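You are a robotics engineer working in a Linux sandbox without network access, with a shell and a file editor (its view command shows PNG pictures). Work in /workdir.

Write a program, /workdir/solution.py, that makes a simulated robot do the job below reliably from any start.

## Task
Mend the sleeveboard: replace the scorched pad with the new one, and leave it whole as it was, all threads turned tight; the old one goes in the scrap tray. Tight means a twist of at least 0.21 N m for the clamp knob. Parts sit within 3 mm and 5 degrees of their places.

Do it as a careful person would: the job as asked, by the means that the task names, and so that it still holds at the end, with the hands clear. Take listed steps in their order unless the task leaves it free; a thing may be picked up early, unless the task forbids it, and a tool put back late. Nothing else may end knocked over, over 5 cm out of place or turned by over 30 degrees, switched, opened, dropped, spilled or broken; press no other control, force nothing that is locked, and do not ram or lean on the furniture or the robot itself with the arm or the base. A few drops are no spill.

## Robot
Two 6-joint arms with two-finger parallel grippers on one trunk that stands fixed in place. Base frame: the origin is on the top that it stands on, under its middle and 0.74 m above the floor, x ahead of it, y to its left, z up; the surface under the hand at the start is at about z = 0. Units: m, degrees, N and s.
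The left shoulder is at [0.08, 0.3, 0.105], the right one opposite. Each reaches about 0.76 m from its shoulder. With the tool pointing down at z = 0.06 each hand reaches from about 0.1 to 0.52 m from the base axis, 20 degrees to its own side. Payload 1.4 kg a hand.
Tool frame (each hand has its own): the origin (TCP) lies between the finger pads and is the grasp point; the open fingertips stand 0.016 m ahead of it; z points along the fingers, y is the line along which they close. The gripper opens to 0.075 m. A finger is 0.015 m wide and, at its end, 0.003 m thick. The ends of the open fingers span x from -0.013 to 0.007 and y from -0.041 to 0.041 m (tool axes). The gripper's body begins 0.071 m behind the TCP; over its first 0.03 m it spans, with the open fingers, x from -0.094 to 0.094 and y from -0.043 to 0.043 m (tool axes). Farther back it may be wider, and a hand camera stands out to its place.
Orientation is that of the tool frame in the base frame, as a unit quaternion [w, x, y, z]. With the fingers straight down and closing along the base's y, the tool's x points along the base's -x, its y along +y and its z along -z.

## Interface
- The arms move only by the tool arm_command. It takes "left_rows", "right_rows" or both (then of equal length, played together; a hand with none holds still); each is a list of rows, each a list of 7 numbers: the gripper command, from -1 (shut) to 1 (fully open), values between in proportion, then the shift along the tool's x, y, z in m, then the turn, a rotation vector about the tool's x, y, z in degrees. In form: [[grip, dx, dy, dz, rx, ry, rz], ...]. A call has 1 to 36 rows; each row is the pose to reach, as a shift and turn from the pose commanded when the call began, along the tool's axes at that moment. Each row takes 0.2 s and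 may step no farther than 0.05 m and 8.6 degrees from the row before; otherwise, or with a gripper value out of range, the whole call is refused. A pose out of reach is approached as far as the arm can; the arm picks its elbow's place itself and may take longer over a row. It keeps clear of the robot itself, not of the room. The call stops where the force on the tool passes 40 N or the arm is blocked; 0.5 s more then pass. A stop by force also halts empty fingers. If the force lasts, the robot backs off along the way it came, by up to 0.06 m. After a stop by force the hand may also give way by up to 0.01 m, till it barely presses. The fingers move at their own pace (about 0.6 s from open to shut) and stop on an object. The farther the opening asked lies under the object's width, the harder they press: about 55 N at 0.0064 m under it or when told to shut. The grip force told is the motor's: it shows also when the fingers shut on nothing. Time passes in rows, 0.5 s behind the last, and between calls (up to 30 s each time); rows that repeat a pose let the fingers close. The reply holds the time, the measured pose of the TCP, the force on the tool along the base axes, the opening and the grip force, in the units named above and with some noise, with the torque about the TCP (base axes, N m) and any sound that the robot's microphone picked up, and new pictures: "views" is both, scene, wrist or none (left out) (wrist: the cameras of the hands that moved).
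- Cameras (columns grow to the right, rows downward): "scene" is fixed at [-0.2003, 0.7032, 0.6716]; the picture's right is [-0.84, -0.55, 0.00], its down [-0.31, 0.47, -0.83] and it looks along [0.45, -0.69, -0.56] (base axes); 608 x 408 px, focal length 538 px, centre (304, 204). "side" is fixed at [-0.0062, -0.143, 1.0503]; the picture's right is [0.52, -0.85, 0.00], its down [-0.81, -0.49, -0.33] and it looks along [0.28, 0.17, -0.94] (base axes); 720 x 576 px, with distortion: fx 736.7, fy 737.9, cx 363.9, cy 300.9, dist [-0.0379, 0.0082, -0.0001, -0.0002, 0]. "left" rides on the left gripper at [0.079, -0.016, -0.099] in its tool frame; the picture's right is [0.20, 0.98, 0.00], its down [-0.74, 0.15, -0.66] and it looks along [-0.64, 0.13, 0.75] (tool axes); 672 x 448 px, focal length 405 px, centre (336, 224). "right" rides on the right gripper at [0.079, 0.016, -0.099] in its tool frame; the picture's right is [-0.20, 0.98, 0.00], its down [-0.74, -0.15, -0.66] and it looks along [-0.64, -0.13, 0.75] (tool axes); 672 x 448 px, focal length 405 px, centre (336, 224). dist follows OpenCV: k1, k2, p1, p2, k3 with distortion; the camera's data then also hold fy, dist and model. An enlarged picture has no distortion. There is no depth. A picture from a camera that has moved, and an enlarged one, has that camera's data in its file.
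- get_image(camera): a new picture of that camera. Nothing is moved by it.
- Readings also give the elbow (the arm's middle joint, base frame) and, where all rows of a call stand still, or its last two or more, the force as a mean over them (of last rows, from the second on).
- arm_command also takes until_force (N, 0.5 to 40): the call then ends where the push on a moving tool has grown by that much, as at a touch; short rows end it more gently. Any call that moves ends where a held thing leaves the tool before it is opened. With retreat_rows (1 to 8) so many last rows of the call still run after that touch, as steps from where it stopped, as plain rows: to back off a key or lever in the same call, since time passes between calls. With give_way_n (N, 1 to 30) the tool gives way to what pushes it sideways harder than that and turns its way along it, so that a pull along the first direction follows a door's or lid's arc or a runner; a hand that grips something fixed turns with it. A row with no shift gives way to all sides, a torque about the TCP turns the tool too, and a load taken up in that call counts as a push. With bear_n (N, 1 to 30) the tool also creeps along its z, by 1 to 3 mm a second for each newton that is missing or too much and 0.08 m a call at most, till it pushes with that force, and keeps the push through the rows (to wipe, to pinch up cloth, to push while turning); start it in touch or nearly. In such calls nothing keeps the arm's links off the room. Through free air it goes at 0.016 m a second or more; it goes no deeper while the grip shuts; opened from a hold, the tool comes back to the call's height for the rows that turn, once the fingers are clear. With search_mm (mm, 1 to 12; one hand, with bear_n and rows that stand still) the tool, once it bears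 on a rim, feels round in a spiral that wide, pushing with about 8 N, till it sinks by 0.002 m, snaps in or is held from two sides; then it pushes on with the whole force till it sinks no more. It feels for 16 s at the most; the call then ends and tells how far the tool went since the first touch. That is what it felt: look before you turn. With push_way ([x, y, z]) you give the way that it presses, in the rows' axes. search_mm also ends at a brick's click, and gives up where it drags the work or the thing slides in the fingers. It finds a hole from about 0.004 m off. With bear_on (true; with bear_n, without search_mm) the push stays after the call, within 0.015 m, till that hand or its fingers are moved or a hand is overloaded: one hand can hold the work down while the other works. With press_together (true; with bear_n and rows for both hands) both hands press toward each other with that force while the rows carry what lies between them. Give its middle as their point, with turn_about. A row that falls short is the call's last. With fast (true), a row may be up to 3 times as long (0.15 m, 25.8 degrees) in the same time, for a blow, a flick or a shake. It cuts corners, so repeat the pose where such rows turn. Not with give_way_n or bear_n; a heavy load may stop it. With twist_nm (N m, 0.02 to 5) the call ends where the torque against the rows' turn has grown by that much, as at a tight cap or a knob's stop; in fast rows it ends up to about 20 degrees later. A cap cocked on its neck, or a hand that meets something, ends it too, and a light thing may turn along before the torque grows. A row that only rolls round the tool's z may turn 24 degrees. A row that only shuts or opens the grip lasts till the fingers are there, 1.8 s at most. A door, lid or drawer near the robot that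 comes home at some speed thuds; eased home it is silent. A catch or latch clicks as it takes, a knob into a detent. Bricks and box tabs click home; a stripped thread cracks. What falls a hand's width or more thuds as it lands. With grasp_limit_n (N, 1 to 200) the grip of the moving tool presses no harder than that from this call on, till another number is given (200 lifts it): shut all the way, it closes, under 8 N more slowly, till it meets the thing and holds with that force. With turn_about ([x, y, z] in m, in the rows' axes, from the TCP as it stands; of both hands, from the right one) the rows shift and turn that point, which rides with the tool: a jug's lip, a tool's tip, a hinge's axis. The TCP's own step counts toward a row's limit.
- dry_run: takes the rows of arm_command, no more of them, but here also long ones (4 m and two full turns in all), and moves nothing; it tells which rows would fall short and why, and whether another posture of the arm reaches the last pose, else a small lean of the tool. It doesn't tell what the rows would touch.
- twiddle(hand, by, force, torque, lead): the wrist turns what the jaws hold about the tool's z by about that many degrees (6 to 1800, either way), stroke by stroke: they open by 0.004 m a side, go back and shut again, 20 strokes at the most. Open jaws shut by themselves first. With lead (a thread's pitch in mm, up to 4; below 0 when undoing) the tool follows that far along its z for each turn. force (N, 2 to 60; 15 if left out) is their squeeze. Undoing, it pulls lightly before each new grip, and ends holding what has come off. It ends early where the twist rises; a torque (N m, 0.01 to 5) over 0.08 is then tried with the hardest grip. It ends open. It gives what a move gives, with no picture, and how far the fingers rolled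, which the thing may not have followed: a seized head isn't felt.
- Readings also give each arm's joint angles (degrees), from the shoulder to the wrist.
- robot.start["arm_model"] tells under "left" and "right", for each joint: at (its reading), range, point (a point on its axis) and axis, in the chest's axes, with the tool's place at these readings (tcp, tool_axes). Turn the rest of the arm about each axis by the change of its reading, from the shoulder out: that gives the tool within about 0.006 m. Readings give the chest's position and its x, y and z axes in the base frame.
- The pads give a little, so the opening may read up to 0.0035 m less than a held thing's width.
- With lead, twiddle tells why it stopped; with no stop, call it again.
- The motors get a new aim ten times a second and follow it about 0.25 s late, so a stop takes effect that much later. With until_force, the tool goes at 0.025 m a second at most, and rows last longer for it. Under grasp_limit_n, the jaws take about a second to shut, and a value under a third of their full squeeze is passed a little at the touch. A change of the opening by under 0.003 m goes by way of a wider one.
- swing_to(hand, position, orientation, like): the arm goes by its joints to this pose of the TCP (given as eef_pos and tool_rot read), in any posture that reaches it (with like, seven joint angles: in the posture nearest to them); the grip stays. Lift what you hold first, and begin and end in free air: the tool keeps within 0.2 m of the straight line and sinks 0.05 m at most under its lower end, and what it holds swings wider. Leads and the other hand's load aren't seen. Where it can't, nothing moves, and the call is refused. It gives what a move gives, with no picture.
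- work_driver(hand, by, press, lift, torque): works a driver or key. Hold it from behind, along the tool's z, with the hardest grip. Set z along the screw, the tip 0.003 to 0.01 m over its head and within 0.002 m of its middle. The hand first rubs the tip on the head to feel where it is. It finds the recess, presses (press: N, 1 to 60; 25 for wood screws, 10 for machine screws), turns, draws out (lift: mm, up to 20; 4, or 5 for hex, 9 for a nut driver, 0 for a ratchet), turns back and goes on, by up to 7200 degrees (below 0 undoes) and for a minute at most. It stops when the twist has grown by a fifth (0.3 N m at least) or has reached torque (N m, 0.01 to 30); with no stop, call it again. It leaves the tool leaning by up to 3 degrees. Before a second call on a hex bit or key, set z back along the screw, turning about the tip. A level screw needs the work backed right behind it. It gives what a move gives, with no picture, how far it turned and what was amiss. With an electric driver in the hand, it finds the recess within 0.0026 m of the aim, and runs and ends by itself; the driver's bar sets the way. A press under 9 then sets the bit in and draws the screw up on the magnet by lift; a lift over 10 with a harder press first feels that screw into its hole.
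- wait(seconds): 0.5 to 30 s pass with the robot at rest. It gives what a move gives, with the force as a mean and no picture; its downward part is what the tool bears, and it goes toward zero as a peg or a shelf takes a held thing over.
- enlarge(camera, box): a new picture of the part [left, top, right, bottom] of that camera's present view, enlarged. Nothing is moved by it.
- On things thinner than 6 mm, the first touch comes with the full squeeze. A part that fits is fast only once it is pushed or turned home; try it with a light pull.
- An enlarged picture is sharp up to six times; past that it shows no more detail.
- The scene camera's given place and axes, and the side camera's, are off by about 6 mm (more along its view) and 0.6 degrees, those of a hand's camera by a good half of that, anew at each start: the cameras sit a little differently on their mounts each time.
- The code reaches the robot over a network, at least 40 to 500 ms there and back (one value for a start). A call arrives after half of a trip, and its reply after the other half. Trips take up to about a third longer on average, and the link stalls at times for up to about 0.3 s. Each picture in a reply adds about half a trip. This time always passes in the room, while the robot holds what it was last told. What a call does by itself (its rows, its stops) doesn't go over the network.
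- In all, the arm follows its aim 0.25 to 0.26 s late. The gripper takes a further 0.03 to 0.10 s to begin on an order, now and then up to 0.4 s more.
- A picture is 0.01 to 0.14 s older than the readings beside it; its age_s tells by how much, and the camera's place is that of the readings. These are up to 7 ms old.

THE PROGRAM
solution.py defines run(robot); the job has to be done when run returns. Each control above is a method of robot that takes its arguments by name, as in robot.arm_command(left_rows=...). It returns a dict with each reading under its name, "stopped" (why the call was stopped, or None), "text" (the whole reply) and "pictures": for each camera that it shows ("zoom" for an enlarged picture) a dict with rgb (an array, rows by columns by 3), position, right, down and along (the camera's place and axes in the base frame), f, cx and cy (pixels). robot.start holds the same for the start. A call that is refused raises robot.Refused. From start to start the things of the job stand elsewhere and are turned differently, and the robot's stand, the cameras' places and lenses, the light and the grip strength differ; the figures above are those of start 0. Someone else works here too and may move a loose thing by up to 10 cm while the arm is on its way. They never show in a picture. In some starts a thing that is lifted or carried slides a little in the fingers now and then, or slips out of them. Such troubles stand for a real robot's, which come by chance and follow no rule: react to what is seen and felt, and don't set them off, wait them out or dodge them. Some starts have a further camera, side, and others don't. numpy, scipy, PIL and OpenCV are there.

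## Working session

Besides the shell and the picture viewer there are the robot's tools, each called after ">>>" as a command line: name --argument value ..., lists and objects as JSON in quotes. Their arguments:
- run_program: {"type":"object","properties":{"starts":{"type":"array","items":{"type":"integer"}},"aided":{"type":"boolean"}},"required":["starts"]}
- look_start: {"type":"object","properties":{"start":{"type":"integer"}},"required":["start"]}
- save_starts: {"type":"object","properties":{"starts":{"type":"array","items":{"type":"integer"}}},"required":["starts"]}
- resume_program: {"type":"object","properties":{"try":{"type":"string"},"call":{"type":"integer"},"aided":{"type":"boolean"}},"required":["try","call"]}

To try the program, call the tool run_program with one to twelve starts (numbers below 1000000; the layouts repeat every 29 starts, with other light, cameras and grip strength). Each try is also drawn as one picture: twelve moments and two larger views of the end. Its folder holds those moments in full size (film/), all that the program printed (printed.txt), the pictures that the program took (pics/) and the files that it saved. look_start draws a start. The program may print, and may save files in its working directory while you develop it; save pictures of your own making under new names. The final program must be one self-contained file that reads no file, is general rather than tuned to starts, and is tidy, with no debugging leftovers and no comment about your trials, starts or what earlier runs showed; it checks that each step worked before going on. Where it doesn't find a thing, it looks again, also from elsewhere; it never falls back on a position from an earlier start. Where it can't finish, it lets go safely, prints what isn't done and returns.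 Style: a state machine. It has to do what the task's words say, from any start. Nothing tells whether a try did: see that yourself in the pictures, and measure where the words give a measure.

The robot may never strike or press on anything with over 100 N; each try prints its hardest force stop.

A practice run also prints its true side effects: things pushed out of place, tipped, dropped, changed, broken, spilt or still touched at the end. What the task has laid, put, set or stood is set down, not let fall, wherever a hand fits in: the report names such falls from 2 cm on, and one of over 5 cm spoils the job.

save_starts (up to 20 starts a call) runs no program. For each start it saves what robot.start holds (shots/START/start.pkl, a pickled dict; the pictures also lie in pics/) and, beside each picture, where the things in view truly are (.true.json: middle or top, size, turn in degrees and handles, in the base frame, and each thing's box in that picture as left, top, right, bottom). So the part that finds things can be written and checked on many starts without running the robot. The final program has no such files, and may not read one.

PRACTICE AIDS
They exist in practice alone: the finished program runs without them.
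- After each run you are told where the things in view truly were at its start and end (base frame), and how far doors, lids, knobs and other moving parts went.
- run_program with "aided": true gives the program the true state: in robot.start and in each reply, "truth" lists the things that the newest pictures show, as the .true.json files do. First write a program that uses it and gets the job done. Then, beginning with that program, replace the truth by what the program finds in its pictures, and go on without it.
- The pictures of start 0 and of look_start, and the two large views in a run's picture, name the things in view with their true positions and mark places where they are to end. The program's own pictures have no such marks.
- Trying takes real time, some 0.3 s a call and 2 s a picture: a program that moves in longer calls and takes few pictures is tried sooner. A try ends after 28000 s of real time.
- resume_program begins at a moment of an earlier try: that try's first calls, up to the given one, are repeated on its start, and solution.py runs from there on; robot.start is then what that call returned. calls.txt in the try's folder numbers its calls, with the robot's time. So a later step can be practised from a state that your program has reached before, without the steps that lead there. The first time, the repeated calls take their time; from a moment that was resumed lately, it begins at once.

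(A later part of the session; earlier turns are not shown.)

```bash
cd /workdir && cat src/20_vision.py src/30_chain.py src/40_world.py
```

```text
# ---------------------------------------------------------------- fitting shapes to pictures

SCATTER = np.array([0.3, 0.07, 0.08])


def paint_contrasts():
    """For each pair of paints, the colour weights that give 1 across an edge between them; 0 if they look alike."""
    colours = np.array(list(PAINTS.values()))
    weights = np.zeros((len(colours), len(colours), 3))
    for i, inner in enumerate(colours):
        for j, outer in enumerate(colours):
            shiny = "metal" in (PAINT_NAMES[i], PAINT_NAMES[j])
            step = (outer - inner) / SCATTER * (0.6 if shiny else 1, 1, 1)
            if np.linalg.norm(step) > 1.95:
                weights[i, j] = step / SCATTER / (step @ ((outer - inner) / SCATTER))
    return weights


CONTRAST = paint_contrasts()
ANY_CONTRAST = np.array([2.5, 3.0, 3.0])


class Picture:
    """A camera picture without distortion, with the camera's pose as the robot tells it."""

    def __init__(self, data):
        rgb = np.ascontiguousarray(data["rgb"])
        self.f, self.centre = float(data["f"]), np.array([data["cx"], data["cy"]]) - 0.5
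        if data.get("dist") is not None:
            lens = lambda fy: np.array([[self.f, 0, self.centre[0]], [0, fy, self.centre[1]], [0, 0, 1]])
            rgb = cv2.undistort(rgb, lens(data.get("fy", self.f)), np.asarray(data["dist"], float), None, lens(self.f))
        axes = Rotation.from_matrix(np.array([data[k] for k in ("right", "down", "along")]).T).as_matrix()
        self.told = pose(data["position"], axes)
        self.rgb = rgb.astype(np.float32)
        self.size = np.array(rgb.shape[1::-1])
        logs = np.log(self.rgb + 0.1 * np.percentile(self.rgb, 75) + 2)
        self.colour = np.dstack([logs.mean(2), logs[..., 0] - logs[..., 1], logs[..., 2] - logs[..., 1]]).astype(np.float32)

    def pixels(self, points):
        return points[..., :2] / np.maximum(points[..., 2:], 1e-3) * self.f + self.centre

    def rays(self, pixels):
        return np.concatenate([(pixels - self.centre) / self.f, np.ones_like(pixels[..., :1])], -1)

    def shows(self, pixels, margin=3):
        return np.all((pixels > margin) & (pixels < self.size - 1 - margin), axis=-1)

    def slopes(self, blur):
        """The colour's steps along the columns and the rows, after blurring."""
        soft = cv2.GaussianBlur(self.colour, (0, 0), blur)
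        return [cv2.Sobel(soft, -1, dx, 1 - dx, scale=blur * 2.5 / 8) for dx in (1, 0)]


def sample(image, pixels):
    pixels = pixels.astype(np.float32)
    return cv2.remap(image, pixels[..., 0], pixels[..., 1], cv2.INTER_LINEAR, borderMode=cv2.BORDER_REPLICATE)


def cast(rays, scene):
    """What each ray from the camera meets first: depth, thing, solid and paint. The scene lists (shape, pose)."""
    depth = np.full(len(rays), np.inf)
    hit = np.tile([-1, -1, 0], (len(rays), 1))
    for thing, (shape, T) in enumerate(scene):
        eye, way = inv(T)[:3, 3], rays @ T[:3, :3]
        for solid, planes in enumerate(shape.planes):
            rate = way @ planes[:, :3].T
            t = -(planes[:, :3] @ eye + planes[:, 3]) / np.where(np.abs(rate) < 1e-12, 1e-12, rate)
            enter, leave = np.where(rate < 0, t, 0).max(1), np.where(rate >= 0, t, np.inf).min(1)
            first = (enter < leave) & (enter < depth) & (enter > 0)
            depth[first], hit[first] = enter[first], (thing, solid, shape.paints[solid])
    return depth, hit[:, 0], hit[:, 1], hit[:, 2]


class Edges:
    """The edge points of a shape that a picture should show, and how they move with a twist of the shape."""

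    def __init__(self, picture, shape, T, others, margin=4.0):
        rows = shape.edges
        points, along = carry(T, rows[:, :3]), rows[:, 3:6] @ T[:3, :3].T
        pixels = picture.pixels(points)
        keep = picture.shows(pixels) & (points[:, 2] > 0.03)
        rows, points, along, pixels = rows[keep], points[keep], along[keep], pixels[keep]
        across = unit(np.cross(points, along))
        normal = unit(across[:, :2])
        n, own, kind = len(rows), rows[:, 6].astype(int), rows[:, 7]
        probes = pixels + np.array([-1.5, 1.5, -margin, margin])[:, None, None] * normal
        depth, thing, solid, paint = (a.reshape(4, n) for a in cast(picture.rays(probes.reshape(-1, 2)), [(shape, T), *others]))
        mine = (thing == 0) & (solid == own)
        inner = np.array(shape.paints)[own]
        outer = np.where(mine[0], paint[1], paint[0])
        hidden = ((depth < points[:, 2] - 0.004 - 2 * margin * points[:, 2] / picture.f) & ~mine).any(0)
        outline = (mine[0] != mine[1]) & (outer != inner) | (mine[0] != mine[1]) & (inner == PAINT_NAMES.index("metal"))
        within = mine[0] & mine[1] & (kind != OUTLINE) & (points @ T[:3, 2] < 0)
        keep = ~hidden & (outline & (kind != MARK) | within)
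        normal = normal * np.where(mine[0], 1, -1)[:, None]
        upright = np.abs(across @ T[:3, 2])
        bevel = rows[:, 8] * (upright + np.sqrt(np.maximum(0, 1 - upright ** 2)) - 1) * picture.f / points[:, 2]
        weights = np.where(outline[:, None], CONTRAST[inner, outer], 0)
        self.pixels, self.normal = (pixels - bevel[:, None] * normal)[keep], normal[keep]
        self.weights, self.rows, points = weights[keep], rows[keep], points[keep]
        self.signed = self.weights.any(1)
        self.n = len(points)
        lens = np.zeros((self.n, 2, 3))
        lens[:, 0, 0] = lens[:, 1, 1] = 1
        lens[:, :, 2] = -points[:, :2] / points[:, 2:]
        shift = lens @ T[:3, :3] * (picture.f / points[:, 2])[:, None, None]
        self.flow = np.concatenate([shift, np.cross(self.rows[:, None, :3], shift)], 2)
        self.rate = np.einsum("ni,nij->nj", self.normal, self.flow)

    def response(self, steps):
        """How much the colour steps (point, try, colour) look like the expected edges; about 1 for a full one."""
        return np.where(self.signed[:, None], np.maximum(0, np.einsum("ntc,nc->nt", steps, self.weights)),
                        np.linalg.norm(steps * ANY_CONTRAST, axis=2))

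    def rate_twists(self, slopes, twists):
        pixels = self.pixels[:, None] + np.swapaxes(self.flow @ twists.T, 1, 2)
        steps = sum(sample(slopes[k], pixels) * self.normal[:, None, None, k] for k in (0, 1))
        return saturate(self.response(steps), 0.4).mean(0)

    def candidates(self, picture, reach):
        """Edges in the picture along each point's normal: their offsets in pixels and their strengths."""
        offsets = np.arange(-reach - 3, reach + 3.1, 0.5)
        side = self.normal[:, ::-1] * (1, -1)
        lines = self.pixels[:, None] + offsets[:, None] * self.normal[:, None]
        kernel = np.arange(-7, 8) * np.exp(-0.5 * (np.arange(-7, 8) / 2.0) ** 2)
        kernel = (kernel / kernel[8:].sum()).astype(np.float32)[None]

        def steps(image):
            profile = sum(sample(image, lines + k * side[:, None]) for k in (-1.2, 0, 1.2)) / 3
            return cv2.filter2D(profile, -1, kernel, borderType=cv2.BORDER_REPLICATE)

        response = self.response(steps(picture.colour))
        mid = response[:, 1:-1]
        peak = (mid > response[:, :-2]) & (mid >= response[:, 2:]) & (np.abs(offsets[1:-1]) <= reach)
        best = np.argsort(-(mid * peak), axis=1)[:, :4]
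        strength = np.take_along_axis(mid * peak, best, 1)
        plain = np.linalg.norm(steps(picture.rgb), axis=2)
        window = np.clip(best[..., None] + 1 + np.arange(-3, 4), 0, len(offsets) - 1)
        mass = np.take_along_axis(plain[:, None], window, 2) ** 4 + 1e-9
        where = (offsets[window] * mass).sum(2) / mass.sum(2)
        return where, saturate(strength, 0.25) * (0.3 + 0.7 * strength / (strength[:, :1] + 1e-9))


def saturate(response, half):
    return response ** 2 / (response ** 2 + half ** 2)


class Fit:
    """A pose in the camera's frame, the information that the picture gave on it, and the share of edges found."""

    def __init__(self, T, information=None, pull=None, share=0.0, n=0):
        self.T, self.information, self.pull, self.share, self.n = T, information, pull, share, n


def refine(picture, shape, T, guess, cov, others, schedule):
    """Draws the shape to the nearest edges, more narrowly from round to round."""
    prior = np.linalg.inv(cov)
    for widths in schedule:
        edges = Edges(picture, shape, T, others)
        if edges.n < 12:
            return Fit(T)
        where, strength = edges.candidates(picture, 2.5 * widths[0] + 1)
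        trust = min(1.0, 60 / edges.n)
        away, step = untwist(inv(guess) @ T), np.zeros(6)
        for width in np.repeat(widths, 3):
            miss = where - (edges.rate @ step)[:, None]
            like = strength * np.exp(-0.5 * (miss / width) ** 2)
            weight = like / (like.sum(1, keepdims=True) + 0.15)
            scale = trust / max(0.6, 0.6 * width) ** 2
            information = scale * (edges.rate.T * weight.sum(1)) @ edges.rate
            pull = scale * edges.rate.T @ (weight * where).sum(1)
            step = np.linalg.solve(information + prior, pull - prior @ away)
        T = T @ twist(step)
    miss = where - (edges.rate @ step)[:, None]
    share = np.minimum(1, 1.5 * strength * np.exp(-0.5 * (miss / 1.2) ** 2)).max(1).mean()
    fit = Fit(T, information, pull - information @ step, share, edges.n)
    fit.edges, fit.miss, fit.weight = edges, miss, weight
    return fit


def fit_shape(picture, shape, guess, cov, others=()):
    """The pose of a shape near a guess with that covariance: a random search, then the best tries are refined."""
    edges = Edges(picture, shape, guess, others, margin=8.0)
    if edges.n < 12:
        return Fit(guess)
    random = np.random.default_rng(0)
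    root = np.linalg.cholesky(cov)
    doubt = np.sqrt(np.mean(np.sum((edges.rate @ root) ** 2, axis=1)))
    starts = [np.zeros(6)]
    if doubt > 1.5:
        tries = random.normal(size=(int(np.clip(30 * doubt ** 2, 300, 3000)), 6)) * 1.3
        for blur in (np.clip(doubt / 4, 2, 5), 2.5, 1.5):
            score = edges.rate_twists(picture.slopes(blur), tries @ root.T) - 0.002 * (tries ** 2).sum(1)
            best = tries[np.argsort(-score)[:40]]
            nudge = np.linalg.inv(np.eye(6) + (edges.rate @ root).T @ (edges.rate @ root) / edges.n / (0.7 * blur) ** 2)
            tries = np.vstack([best, np.repeat(best, 20, 0) + random.normal(size=(800, 6)) @ np.linalg.cholesky(nudge).T * 0.6])
        starts = []
        for v in best @ root.T:
            if len(starts) < 3 and all(np.sqrt(np.mean((edges.rate @ (v - s)) ** 2)) > 3 for s in starts):
                starts.append(v)
    fits = [refine(picture, shape, guess @ twist(v), guess, cov, others, [(3, 2), (2, 1.3), (1.3, 0.9)]) for v in starts]
    strain = lambda fit: np.sum(np.linalg.solve(root, untwist(inv(guess) @ fit.T)) ** 2)
    return max(fits, key=lambda fit: fit.share * min(1, fit.n / edges.n) ** 0.5 - 0.003 * strain(fit))


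# ---------------------------------------------------------------- kinematics

class Chain:
    """An arm's joints: one about the vertical, three about parallel level axes, and two that cross in the wrist.

    Places in the plane of the arm are complex numbers: outward + 1j * upward.
    """

    def __init__(self, model, chest):
        joints = [k for k, (low, high) in enumerate(model["range"]) if high > low]
        self.at, self.limits = np.array(model["at"])[joints] * DEG, np.array(model["range"])[joints].T * DEG
        points, axes = np.array(model["point"])[joints] + chest, unit(np.array(model["axis"])[joints])
        self.foot, self.level = points[0] * (1, 1, 0), unit(axes[1] * (1, 1, 0))
        self.out = np.cross(self.level, Z)
        self.signs = np.sign(np.r_[axes[0] @ Z, axes[1:4] @ self.level, 1, 1])
        self.nod = unit(axes[4] - self.level * (axes[4] @ self.level))
        self.roll = unit(axes[5] - self.nod * (axes[5] @ self.nod))
        wrist = points[5] + self.roll * ((points[4] - points[5]) @ self.roll)
        self.links = np.diff(np.r_[0, (np.vstack([points[1:4], wrist]) - self.foot) @ (self.out + 1j * Z)])
        self.turn = Rotation.from_matrix(np.array(model["tool_axes"]).T).as_matrix()
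        self.wrist = self.turn.T @ (wrist - model["tcp"] - chest)

    def bones(self, q):
        """The places of shoulder, elbow, forearm's end and wrist."""
        d = (q - self.at) * self.signs
        pitch = np.cumsum(d[..., :4], -1) - d[..., :1]
        places = np.cumsum(self.links * np.exp(-1j * pitch), -1)[..., None]
        return self.foot + places.real * (rot(d[..., :1] * Z) @ self.out)[..., None, :] + places.imag * Z

    def tool(self, q):
        d = (q - self.at) * self.signs
        turn = rot(d[..., :1] * Z) @ rot(d[..., 1:4].sum(-1, keepdims=True) * self.level)
        turn = turn @ rot(d[..., 4:5] * self.nod) @ rot(d[..., 5:] * self.roll) @ self.turn
        return pose(self.bones(q)[..., 3, :] - turn @ self.wrist, turn)

    def joints(self, T):
        """The joint angles for a tool pose; where it is too far, the elbow is straight and thus out of its range."""
        turn = T[..., :3, :3] @ self.turn.T
        wrist = T[..., :3, 3] + T[..., :3, :3] @ self.wrist - self.foot
        swing = np.angle(wrist @ (self.out + 1j * self.level))
        turn = rot(-swing[..., None] * Z) @ turn
        plane, hand = self.out + 1j * Z, np.sign(self.nod @ np.cross(self.level, self.roll))
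        pitch = -np.angle(hand * np.cross(self.level, turn @ self.roll) @ plane / (self.nod @ plane))
        base, upper, fore, last = self.links
        span = np.hypot(wrist[..., 0], wrist[..., 1]) + 1j * wrist[..., 2] - last * np.exp(-1j * pitch) - base
        bend = -np.arccos(np.clip((abs(span) ** 2 - abs(upper) ** 2 - abs(fore) ** 2) / (2 * abs(upper * fore)), -1, 1))
        shoulder = -np.angle(span / (abs(upper) + abs(fore) * np.exp(1j * bend)) / upper)
        elbow = np.angle(fore / upper) - bend
        turn = rot(-pitch[..., None] * self.level) @ turn
        nod = np.angle(turn @ self.roll @ (self.roll + 1j * np.cross(self.nod, self.roll)))
        roll = -np.angle(self.nod @ turn @ (self.nod + 1j * np.cross(self.roll, self.nod)))
        return self.at + self.signs * np.stack([swing, shoulder, elbow, pitch - shoulder - elbow, nod, roll], -1)

    def room(self, q):
        """How far the joint that is nearest to an end of its range stays from it."""
        return np.minimum(q - self.limits[0], self.limits[1] - q).min(-1)


# ---------------------------------------------------------------- what is known

JOINT_OFFSET = np.diag((np.array([1.3, 1.3, 1.2, 1.6, 2.2, 4.0]) * DEG) ** 2)
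JOINT_DRIFT = np.diag((np.array([0.10, 0.08, 0.08, 0.14, 0.16, 0.15]) * DEG) ** 2)


class World:
    """A Kalman filter over the arms' joint errors and the poses of cameras and things.

    Each camera and thing has a parent that carries it: a hand, another thing, or None for the table.
    """

    def __init__(self):
        self.x, self.P = np.zeros(0), np.zeros((0, 0))
        self.slots, self.parents, self.bases, self.arms = {}, {}, {}, {}

    def renew(self, key, cov):
        if key not in self.slots:
            self.slots[key] = slice(len(self.x), len(self.x) + 6)
            self.x, self.P = np.pad(self.x, (0, 6)), np.pad(self.P, (0, 6))
        slot = self.slots[key]
        self.x[slot] = self.P[slot] = self.P[:, slot] = 0
        self.P[slot, slot] = cov

    def add_arm(self, arm):
        self.arms[arm.side] = arm
        self.renew((arm.side, "offset"), JOINT_OFFSET)
        self.renew((arm.side, "drift"), JOINT_DRIFT)

    def put(self, name, parent, T, cov):
        self.parents[name], self.bases[name] = parent, T
        self.renew(name, cov)

    def forget(self, name):
        self.parents.pop(name, None)

    def things(self):
        return [name for name in self.parents if name in SHAPES]

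    def children(self, parent):
        return [name for name in self.things() if self.parents[name] == parent]

    def joint_error(self, side, x):
        return x[..., self.slots[side, "offset"]] + x[..., self.slots[side, "drift"]]

    def drift(self, side, travel):
        """The part of the joint errors that depends on the posture fades as the arm moves on."""
        slot, kept = self.slots[side, "drift"], np.exp(-travel / (20 * DEG))
        self.x[slot] *= kept
        self.P[slot] *= kept
        self.P[:, slot] *= kept
        self.P[slot, slot] += (1 - kept ** 2) * JOINT_DRIFT

    def local(self, name, x=None):
        return self.bases[name] @ twist((self.x if x is None else x)[..., self.slots[name]])

    def place(self, name, x=None):
        x = self.x if x is None else x
        if name is None:
            return np.eye(4)
        if name in self.arms:
            arm = self.arms[name]
            return arm.chain.tool(arm.q + arm.slack + self.joint_error(name, x))
        return self.place(self.parents[name], x) @ self.local(name, x)

    def between(self, a, b):
        """The pose of b in the frame of a, and how it changes with the filter's state."""
        xs = self.x + 1e-5 * np.eye(len(self.x) + 1, len(self.x), -1)
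        T = inv(self.place(a, xs)) @ self.place(b, xs)
        return T[0], untwist(inv(T[0]) @ T[1:]).T / 1e-5

    def doubt(self, name):
        """The standard deviations of a pose in its parent's frame."""
        return np.sqrt(np.diag(self.P)[self.slots[name]])

    def observe(self, a, b, T, information, pull=0.0, noise=0.0):
        """Takes in that b stands at T in the frame of a; pull is the slope that the evidence still has there."""
        before = self.x
        for _ in range(3):
            guess, H = self.between(a, b)
            gain = self.P @ H.T @ np.linalg.inv(np.eye(6) + information @ (H @ self.P @ H.T + noise))
            self.x = before + gain @ (information @ (untwist(inv(guess) @ T) + H @ (self.x - before)) + pull)
        self.P = self.P - gain @ information @ H @ self.P
        self.P = (self.P + self.P.T) / 2

    def attach(self, name, parent):
        self.bases[name], H = self.between(parent, name)
        change = np.eye(len(self.x))
        change[self.slots[name]] = H
        self.P = change @ self.P @ change.T
        self.x[self.slots[name]], self.parents[name] = 0, parent

    def loosen(self, name, cov):
        self.P[self.slots[name], self.slots[name]] += cov
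```

```bash
cd /workdir && cat src/50_arm.py src/60_eyes.py
```

```text
# ---------------------------------------------------------------- moving an arm

OPEN = 0.075
DOWN = pose(turn=np.diag([-1.0, 1.0, -1.0]))
BACKLASH = np.array([0.17, 0, 0, 0, 0, 0]) * DEG


class Trouble(Exception):
    """A step did not give what it should."""


class Arm:
    """Moves one arm through true joint angles, making up for the joints' offsets, friction and backlash."""

    def __init__(self, robot, world, side):
        self.robot, self.world, self.side = robot, world, side
        self.outward = 1 if side == "left" else -1
        self.chain = Chain(robot.start["arm_model"][side], np.array(robot.start["chest position"]))
        self.q = self.aim = self.chain.joints(self.reading(robot.start))
        self.slack, self.lags = np.zeros(6), np.outer([-0.35, 0.35], np.ones(6)) * DEG
        self.grip = 1.0
        world.add_arm(self)
        self.note(robot.start)

    def reading(self, reply):
        turn = Rotation.from_quat(np.roll(reply[self.side + "_tool_rot"], -1))
        return pose(reply[self.side + "_eef_pos"], turn.as_matrix())

    def note(self, reply, passed=()):
        """Takes in a reply's readings; passed are the motor angles on the way there."""
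        q = self.chain.joints(self.reading(reply))
        for step in np.diff([self.q, *passed, q], axis=0):
            self.slack = np.clip(self.slack - step, -BACKLASH, BACKLASH)
        self.world.drift(self.side, np.abs(q - self.q).max())
        self.q, self.opening = q, reply[self.side + "_opening"]
        self.force, self.torque = (np.array(reply[f"{self.side}_wrist_{key}"]) for key in ("force", "torque"))

    @property
    def error(self):
        return self.world.joint_error(self.side, self.world.x)

    @property
    def angles(self):
        return self.q + self.slack + self.error

    @property
    def tool(self):
        return self.world.place(self.side)

    @property
    def held(self):
        return next(iter(self.world.children(self.side)), None)

    def room(self, angles):
        return self.chain.room(angles - self.error)

    def play(self, path, free=True, **options):
        """Plays rows of true joint angles and tells whether they ran to their end.

        In free air the friction lags are learned anew. In touch they are kept, so that the push stays known.
        """
        for start in range(0, len(path), 36):
            part = path[start:start + 36]
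            way, ways, last = np.zeros(6), [], self.angles
            for angles in part:
                moves = np.abs(angles - last) > 0.05 * DEG
                way, last = np.where(moves, np.sign(angles - last), way), np.where(moves, angles, last)
                ways.append(way)
            ways = np.array(ways)
            motors = part - self.error + np.where(ways, ways * BACKLASH, -self.slack)
            idle = self.aim - self.q if free else np.clip(self.aim - self.q, *self.lags)
            aims = motors + np.where(ways, np.where(ways > 0, self.lags[1], self.lags[0]), idle)
            aims = np.clip(aims, self.chain.limits[0] + 0.3 * DEG, self.chain.limits[1] - 0.3 * DEG)
            if not self.send(aims, motors[:-1], **options):
                return False
            if free:
                lag = np.clip(self.aim - self.q, -1.2 * DEG, 1.2 * DEG)
                self.aim, self.lags = self.q + lag, np.where([way < 0, way > 0], lag, self.lags)
                self.lags.sort(axis=0)
        return True

    def send(self, aims, passed=(), **options):
        """Sends motor angles as rows, with more rows in between where a step would be too long."""
        longest = np.array([0.045, 8 * DEG]) * (3 if options.get("fast") else 1)
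        ends = np.vstack([self.aim, aims])
        poses = self.chain.tool(ends)
        steps = np.linalg.norm(untwist(inv(poses[:-1]) @ poses[1:]).reshape(-1, 2, 3), axis=2)
        counts = (steps / longest).max(1).astype(int) + 1
        aims = np.vstack([np.linspace(a, b, n + 1)[1:] for a, b, n in zip(ends, ends[1:], counts)])
        for start in range(0, len(aims), 36):
            part = aims[start:start + 36]
            rows = untwist(inv(self.chain.tool(self.aim)) @ self.chain.tool(part)) / [1, 1, 1, DEG, DEG, DEG]
            rows = np.c_[np.full(len(rows), self.grip), rows].round(6)
            reply = self.robot.arm_command(**{self.side + "_rows": rows.tolist()}, **options)
            self.stopped = reply["stopped"] or ("out of reach" in reply["text"] and "out of reach")
            self.note(reply, passed if not self.stopped and start + 36 >= len(aims) else ())
            self.aim = self.q if self.stopped else part[-1]
            if self.stopped:
                return False
        return True

    def pause(self):
        self.note(self.robot.wait(seconds=0.5))

    def jaws(self, opening, limit=200):
        self.grip = float(np.clip(2 * opening / OPEN - 1, -1, 1))
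        self.send(self.aim[None], grasp_limit_n=limit)

    def off(self, T):
        """How far the hand is from a pose; a turn counts by its effect a hand's width away."""
        miss = untwist(inv(self.tool) @ T)
        return np.linalg.norm(miss * [1, 1, 1, 0.06, 0.06, 0.06])

    def straight(self, T, step=0.012, free=True, **options):
        start = self.tool
        turn = untwist(inv(start) @ T)[3:]
        n = int(max(np.linalg.norm(T[:3, 3] - start[:3, 3]) / step, np.linalg.norm(turn) / (6 * DEG))) + 1
        share = np.linspace(0, 1, n + 1)[1:, None]
        poses = pose(start[:3, 3] + share * (T[:3, 3] - start[:3, 3]), start[:3, :3] @ rot(share * turn))
        return self.play(self.chain.joints(poses), free, **options)

    def reach(self, T, within=0.0015, step=0.012):
        """Goes straight to a pose in free air and corrects until it is there."""
        for attempt in range(6):
            if self.off(T) < within:
                return
            if attempt > 1 and self.off(T) > 0.008:
                break
            if not self.straight(T, step) and self.stopped != "out of reach":
                raise Trouble(f"the {self.side} arm was stopped: {self.stopped}")
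        if self.off(T) > within + 0.004:
            raise Trouble(f"the {self.side} hand does not get to its place")


# ---------------------------------------------------------------- looking

CELL = 0.005
GRID = np.stack(np.meshgrid(np.arange(-0.15, 0.75, CELL), np.arange(-0.8, 0.85, CELL)), -1)
BALL = unit(np.array([v for v in np.ndindex(3, 3, 3) if v != (1, 1, 1)]) - 1.0)[::2]
BALL = np.vstack([BALL, -BALL])
CAMERA_BOX = np.array([(x, y, z) for x in (0.02, 0.115) for y in (-0.04, 0.04) for z in (-0.135, -0.085)])
RESTING = spread(np.array([0, 0, 0.4]), np.array([0.1, 0.1, 0]))
PUSHED = spread(np.array([6, 6, 0]), np.array([0, 0, 3]))
SLID = spread(np.array([5, 0.5, 4]), np.array([0.5, 5, 0.5]))
PICTURE_NOISE = spread(0.15, 0.05)


def arm_shape(arm):
    """The whole arm, in the base frame."""
    tool, shape = arm.tool, Shape()
    bones = [arm.chain.foot, *arm.chain.bones(arm.angles), carry(tool, (arm.chain.wrist[0], 0, -0.12))]
    for a, b in zip(bones, bones[1:]):
        shape.solid(np.vstack([a + 0.048 * BALL, b + 0.048 * BALL]), "metal")
    return shape.solid(carry(tool, CAMERA_BOX), "black").add(fingers_shape(arm.opening), tool)


def in_hand(T, cov):
    """A covariance about the finger pads, as that of a thing at T in the tool frame."""
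    A = adjoint(inv(T) @ flat(z=0.009))
    return A @ cov @ A.T


def cells(points):
    return ((points[..., :2] - GRID[0, 0]) / CELL).round().astype(int)


def grow(image, by):
    size = 2 * round(by) + 1
    return cv2.dilate(image, cv2.getStructuringElement(cv2.MORPH_ELLIPSE, (size, size)))


def paint_evidence(colour, paint):
    """From 0 to 1, how clearly colours that are compared with the table's show a paint."""
    if paint == "metal":
        steps = [cv2.Sobel(colour, -1, dx, 1 - dx, scale=0.25) * ANY_CONTRAST for dx in (1, 0)]
        return saturate(np.sqrt(sum(step ** 2 for step in steps).sum(2)), 0.35).astype(np.float32)
    way, seen = PAINTS[paint] / SCATTER, colour / SCATTER
    along = seen @ unit(way)
    alike = np.clip((along / (np.linalg.norm(seen, axis=2) + 1e-6) - 0.6) / 0.2, 0, 1)
    return (alike * np.clip((along / np.linalg.norm(way) - 0.3) / 0.3, 0, 1)).astype(np.float32)


def template(shape, cell):
    """A shape from above, as layers of height, paint, points and weights; a ring round each layer counts against it."""
    reach = np.abs(np.vstack(shape.corners)[:, :2]).max(0) + 0.03
    points = np.stack(np.meshgrid(*(np.arange(-r, r, cell) for r in reach)), -1)
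    layers, covered = {}, False
    for k in np.argsort([-corners[:, 2].max() for corners in shape.corners]):
        top, planes = shape.corners[k][:, 2].max(), shape.planes[k]
        inside = (points @ planes[:, :2].T + (top - 0.0005) * planes[:, 2] + planes[:, 3]).max(2) < 0
        layer = layers.setdefault(PAINT_NAMES[shape.paints[k]], [top, False, False])
        layer[1:] = layer[1] | inside & ~np.array(covered), layer[2] | inside
        covered = covered | inside
    if len(layers) > 1:
        layers.pop("metal", None)
    for paint, (top, shown, inside) in layers.items():
        near, far = (grow(inside.astype(np.uint8), by / cell) > 0 for by in (0.010, 0.024))
        pro = shape.edges[shape.edges[:, 2] > top - 0.001, :2] if paint == "metal" else points[shown]
        contra = points[far & ~near]
        if len(pro) > 30:
            weights = np.r_[np.full(len(pro), 1 / len(pro)), np.full(len(contra), -0.6 / len(contra))]
            yield top, paint, np.vstack([pro, contra]), weights * (2 if top > 0.05 and paint != "black" else 1)


class View:
    """A picture that has just been taken."""

    def __init__(self, world, camera, data):
        self.world, self.camera, self.picture = world, camera + " camera", Picture(data)
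        if self.camera not in world.parents:
            parent = camera if camera in world.arms else None
            mount = inv(world.place(parent)) @ self.picture.told
            world.put(self.camera, parent, mount, spread(np.array([2.2, 2.2, 5]), 0.3) * (1 if parent else 6))
        self.robot = [(arm_shape(arm), arm.tool, arm.side) for arm in world.arms.values()]

    def scene(self, without=()):
        """The robot and the known things, as shapes with their poses in the camera's frame."""
        world, back = self.world, inv(self.world.place(self.camera))
        robot = [(shape, back @ world.place(side) @ inv(tool)) for shape, tool, side in self.robot]
        return robot + [(SHAPES[name], back @ world.place(name)) for name in world.things() if name not in without]

    def uncovered(self, without=()):
        """The pixels that neither the robot nor a known thing covers."""
        mask = np.zeros(self.picture.size[::-1], np.uint8)
        for shape, T in self.scene(without):
            for corners in shape.corners:
                points = carry(T, corners)
                if points[:, 2].min() > 0.002:
                    pixels = np.clip(self.picture.pixels(points), -5000, 5000).astype(np.int32)
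                    cv2.fillConvexPoly(mask, cv2.convexHull(pixels), 1)
        if self.world.parents[self.camera]:
            mask[-len(mask) // 7:] = 1
        return 1 - grow(mask, 5).astype(np.float32)

    def from_above(self, image, grid, z):
        """An image of the picture's size laid onto a level grid; 0 where the picture does not reach."""
        points = carry(inv(self.world.place(self.camera)), np.dstack([grid, np.full(grid.shape[:2], z)]))
        pixels = self.picture.pixels(points)
        return (sample(image, pixels).T * (self.picture.shows(pixels) & (points[..., 2] > 0.03)).T).T

    def tinted(self, uncovered):
        """The picture's colours compared with the table's; None if too little of the table shows."""
        colour = cv2.GaussianBlur(self.picture.colour, (0, 0), 1.0)
        near = GRID[(np.abs(GRID[:, 0, 1]) < 0.6)][:, np.abs(GRID[0, :, 0] - 0.24) < 0.22]
        seen = self.from_above(colour, near, 0)[self.from_above(uncovered, near, 0) > 0.99]
        if len(seen) < 200:
            return None
        table = np.median(seen, 0)
        for _ in range(3):
            table = np.average(seen, 0, np.exp(-np.sum(((seen - table) / SCATTER) ** 2, 1)) + 1e-9)
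        return (colour - table).astype(np.float32)


class Eyes:
    """Takes pictures, finds and follows the things in them, and notes where the table is bare."""

    def __init__(self, robot, world):
        self.robot, self.world = robot, world
        self.cameras = list(robot.start["pictures"])
        self.bare, self.seen = np.zeros((2, *GRID.shape[:2]), np.float32)
        self.finger_fits = dict.fromkeys(world.arms, 0)
        views = {camera: View(world, camera, robot.start["pictures"][camera]) for camera in self.cameras}
        self.lenses = {camera: view.picture for camera, view in views.items()}
        for view in views.values():
            self.note_fingers(view)

    def view(self, camera):
        if camera in self.world.arms:
            self.world.arms[camera].pause()
        view = View(self.world, camera, self.robot.get_image(camera=camera)["pictures"][camera])
        self.note_fingers(view)
        return view

    def note_fingers(self, view):
        """The open fingers in a hand's picture tell how its camera sits."""
        side = self.world.parents[view.camera]
        if side and self.finger_fits[side] < 4 and self.world.arms[side].opening > OPEN - 0.001:
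            guess, H = self.world.between(view.camera, side)
            noise = spread(0.3, 0.15)
            fit = fit_shape(view.picture, fingers_shape(OPEN), guess, H @ self.world.P @ H.T + noise)
            if fit.share > 0.7:
                self.world.observe(view.camera, side, fit.T, fit.information, fit.pull, noise)
                self.finger_fits[side] += 1

    def note_table(self, view):
        uncovered = view.uncovered()
        colour = view.tinted(uncovered)
        if colour is not None:
            plain = (np.abs(colour - (-0.2, 0, 0)) < (0.6, 0.085, 0.095)).all(2) & (paint_evidence(colour, "metal") < 0.3)
            plain = 1 - grow((~plain & (uncovered > 0)).astype(np.uint8), 3).astype(np.float32)
            distance = np.linalg.norm(GRID - self.world.place(view.camera)[:2, 3], axis=2)
            weight = (view.from_above(uncovered, GRID, 0) > 0.99) * np.clip((0.55 - distance) / 0.3, 0, 1)
            self.bare += 0.4 * weight * (view.from_above(plain, GRID, 0) - self.bare)
            self.seen += 0.4 * weight * (1 - self.seen)

    def group(self, name):
        """A thing and the parts whose places on it are well known: their names and their joint shape."""
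        names, shape = [name], Shape().add(SHAPES[name], np.eye(4))
        for child in self.world.children(name):
            if self.world.doubt(child)[:3].max() < 0.3 * MM and (child in KNOBS or self.world.doubt(child)[5] < 0.2 * DEG):
                names.append(child)
                shape.add(SHAPES[child], self.world.local(child))
        return names, shape

    def track(self, view, name):
        """Follows a thing in a view: True if it is there, False if it is missing, None if the view can't tell."""
        world = self.world
        names, shape = self.group(name)
        others, parent = view.scene(names), world.parents[name]
        guess, H = world.between(view.camera, name)
        cov = H @ world.P @ H.T + PICTURE_NOISE
        if Edges(view.picture, shape, guess, others).n < 20:
            return None
        fit = fit_shape(view.picture, shape, guess, cov, others)
        loose = in_hand(world.local(name), SLID) if parent in world.arms else PUSHED
        moved = fit_shape(view.picture, shape, guess, cov + loose, others) if parent != "frame" else fit
        if moved.share > max(0.6, fit.share + max(0.04, 5 / (moved.n + 1))) and moved.n > 0.7 * fit.n:
            world.loosen(name, loose)
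            fit = moved
        if fit.share < 0.55:
            return False
        world.observe(view.camera, name, fit.T, fit.information, fit.pull, PICTURE_NOISE)
        return True

    def look(self, arm, *names):
        """Follows these things in a new picture of a hand's camera, and tells of each whether it is there."""
        view = self.view(arm.side)
        found = {name: self.track(view, name) for name in names if name in self.world.parents}
        self.note_table(view)
        return found

    def candidates(self, views, name, z, around=None):
        """The places at height z where the colours in the views match a thing best."""
        names, shape = self.group(name)
        small = name == "plate" or name in KNOBS
        cell, grid = CELL, GRID
        if small:
            cell, steps = 0.0025, np.arange(-0.3, 0.3, 0.0025)
            grid = np.stack(np.meshgrid(steps, steps), -1) + around[:2]
        layers = list(template(shape, cell))
        maps = np.zeros((len(layers), *grid.shape[:2]), np.float32)
        for view in views:
            uncovered = view.uncovered([other for other in self.world.things() if other in names or z > 0 or not small])
            colour = view.tinted(view.uncovered(names))
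            for k, (top, paint, _, _) in enumerate(layers if colour is not None else ()):
                evidence = cv2.GaussianBlur(paint_evidence(colour, paint), (0, 0), 1.0)
                evidence = grow(evidence, 4) if paint == "blue" else evidence
                maps[k] += view.from_above(evidence * uncovered, grid, z + top)
        yaws = np.arange(0, 1 if name in KNOBS else 180 if name in ("plate", "tray") else 360, 5) * DEG
        scores = np.zeros((len(yaws), *grid.shape[:2]), np.float32)
        for score, yaw in zip(scores, yaws):
            for image, (_, _, points, weights) in zip(maps, layers):
                at = (points @ rot(Z * yaw)[:2, :2].T / cell).round().astype(int)
                half = np.abs(at).max(0)
                kernel = np.zeros(2 * half[::-1] + 1, np.float32)
                np.add.at(kernel, tuple((at + half).T[::-1]), weights)
                score += cv2.filter2D(image, -1, kernel, borderType=cv2.BORDER_CONSTANT)
        scores *= (grid[..., 0] > 0.02) & (grid[..., 0] < 0.58) & (np.abs(grid[..., 1]) < 0.68)
        for _ in range(4):
            k, row, column = np.unravel_index(scores.argmax(), scores.shape)
            if scores.max() > 0.15:
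                yield flat(*grid[row, column], z, yaws[k])
            near = np.linalg.norm(grid - grid[row, column], axis=2) < (0.015 if small else 0.16)
            scores[np.abs(wrap(yaws - yaws[k])) < 40 * DEG] *= ~near

    def find(self, views, name, heights=(0.0,), around=None):
        """Searches the views for a thing that lies level at one of these heights; tells whether it was found."""
        world, (names, shape), best = self.world, self.group(name), (0, None)
        rough = spread(np.array([7, 7, 0.4]), np.array([0.1, 0.1, 4]))
        for T in [T for z in heights for T in self.candidates(views, name, z, around)]:
            world.put(name, None, T, rough)
            proof = 0
            for view in views:
                guess, H = world.between(view.camera, name)
                fit = fit_shape(view.picture, shape, guess, H @ world.P @ H.T + PICTURE_NOISE, view.scene(names))
                proof += max(0, fit.share - 0.55) * fit.n / len(SHAPES[name].edges)
            best = max(best, (proof, T), key=lambda pair: pair[0])
        if best[0] < 0.04:
            world.forget(name)
            return False
        world.put(name, None, best[1], rough)
        return any([self.track(view, name) for view in views])
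```

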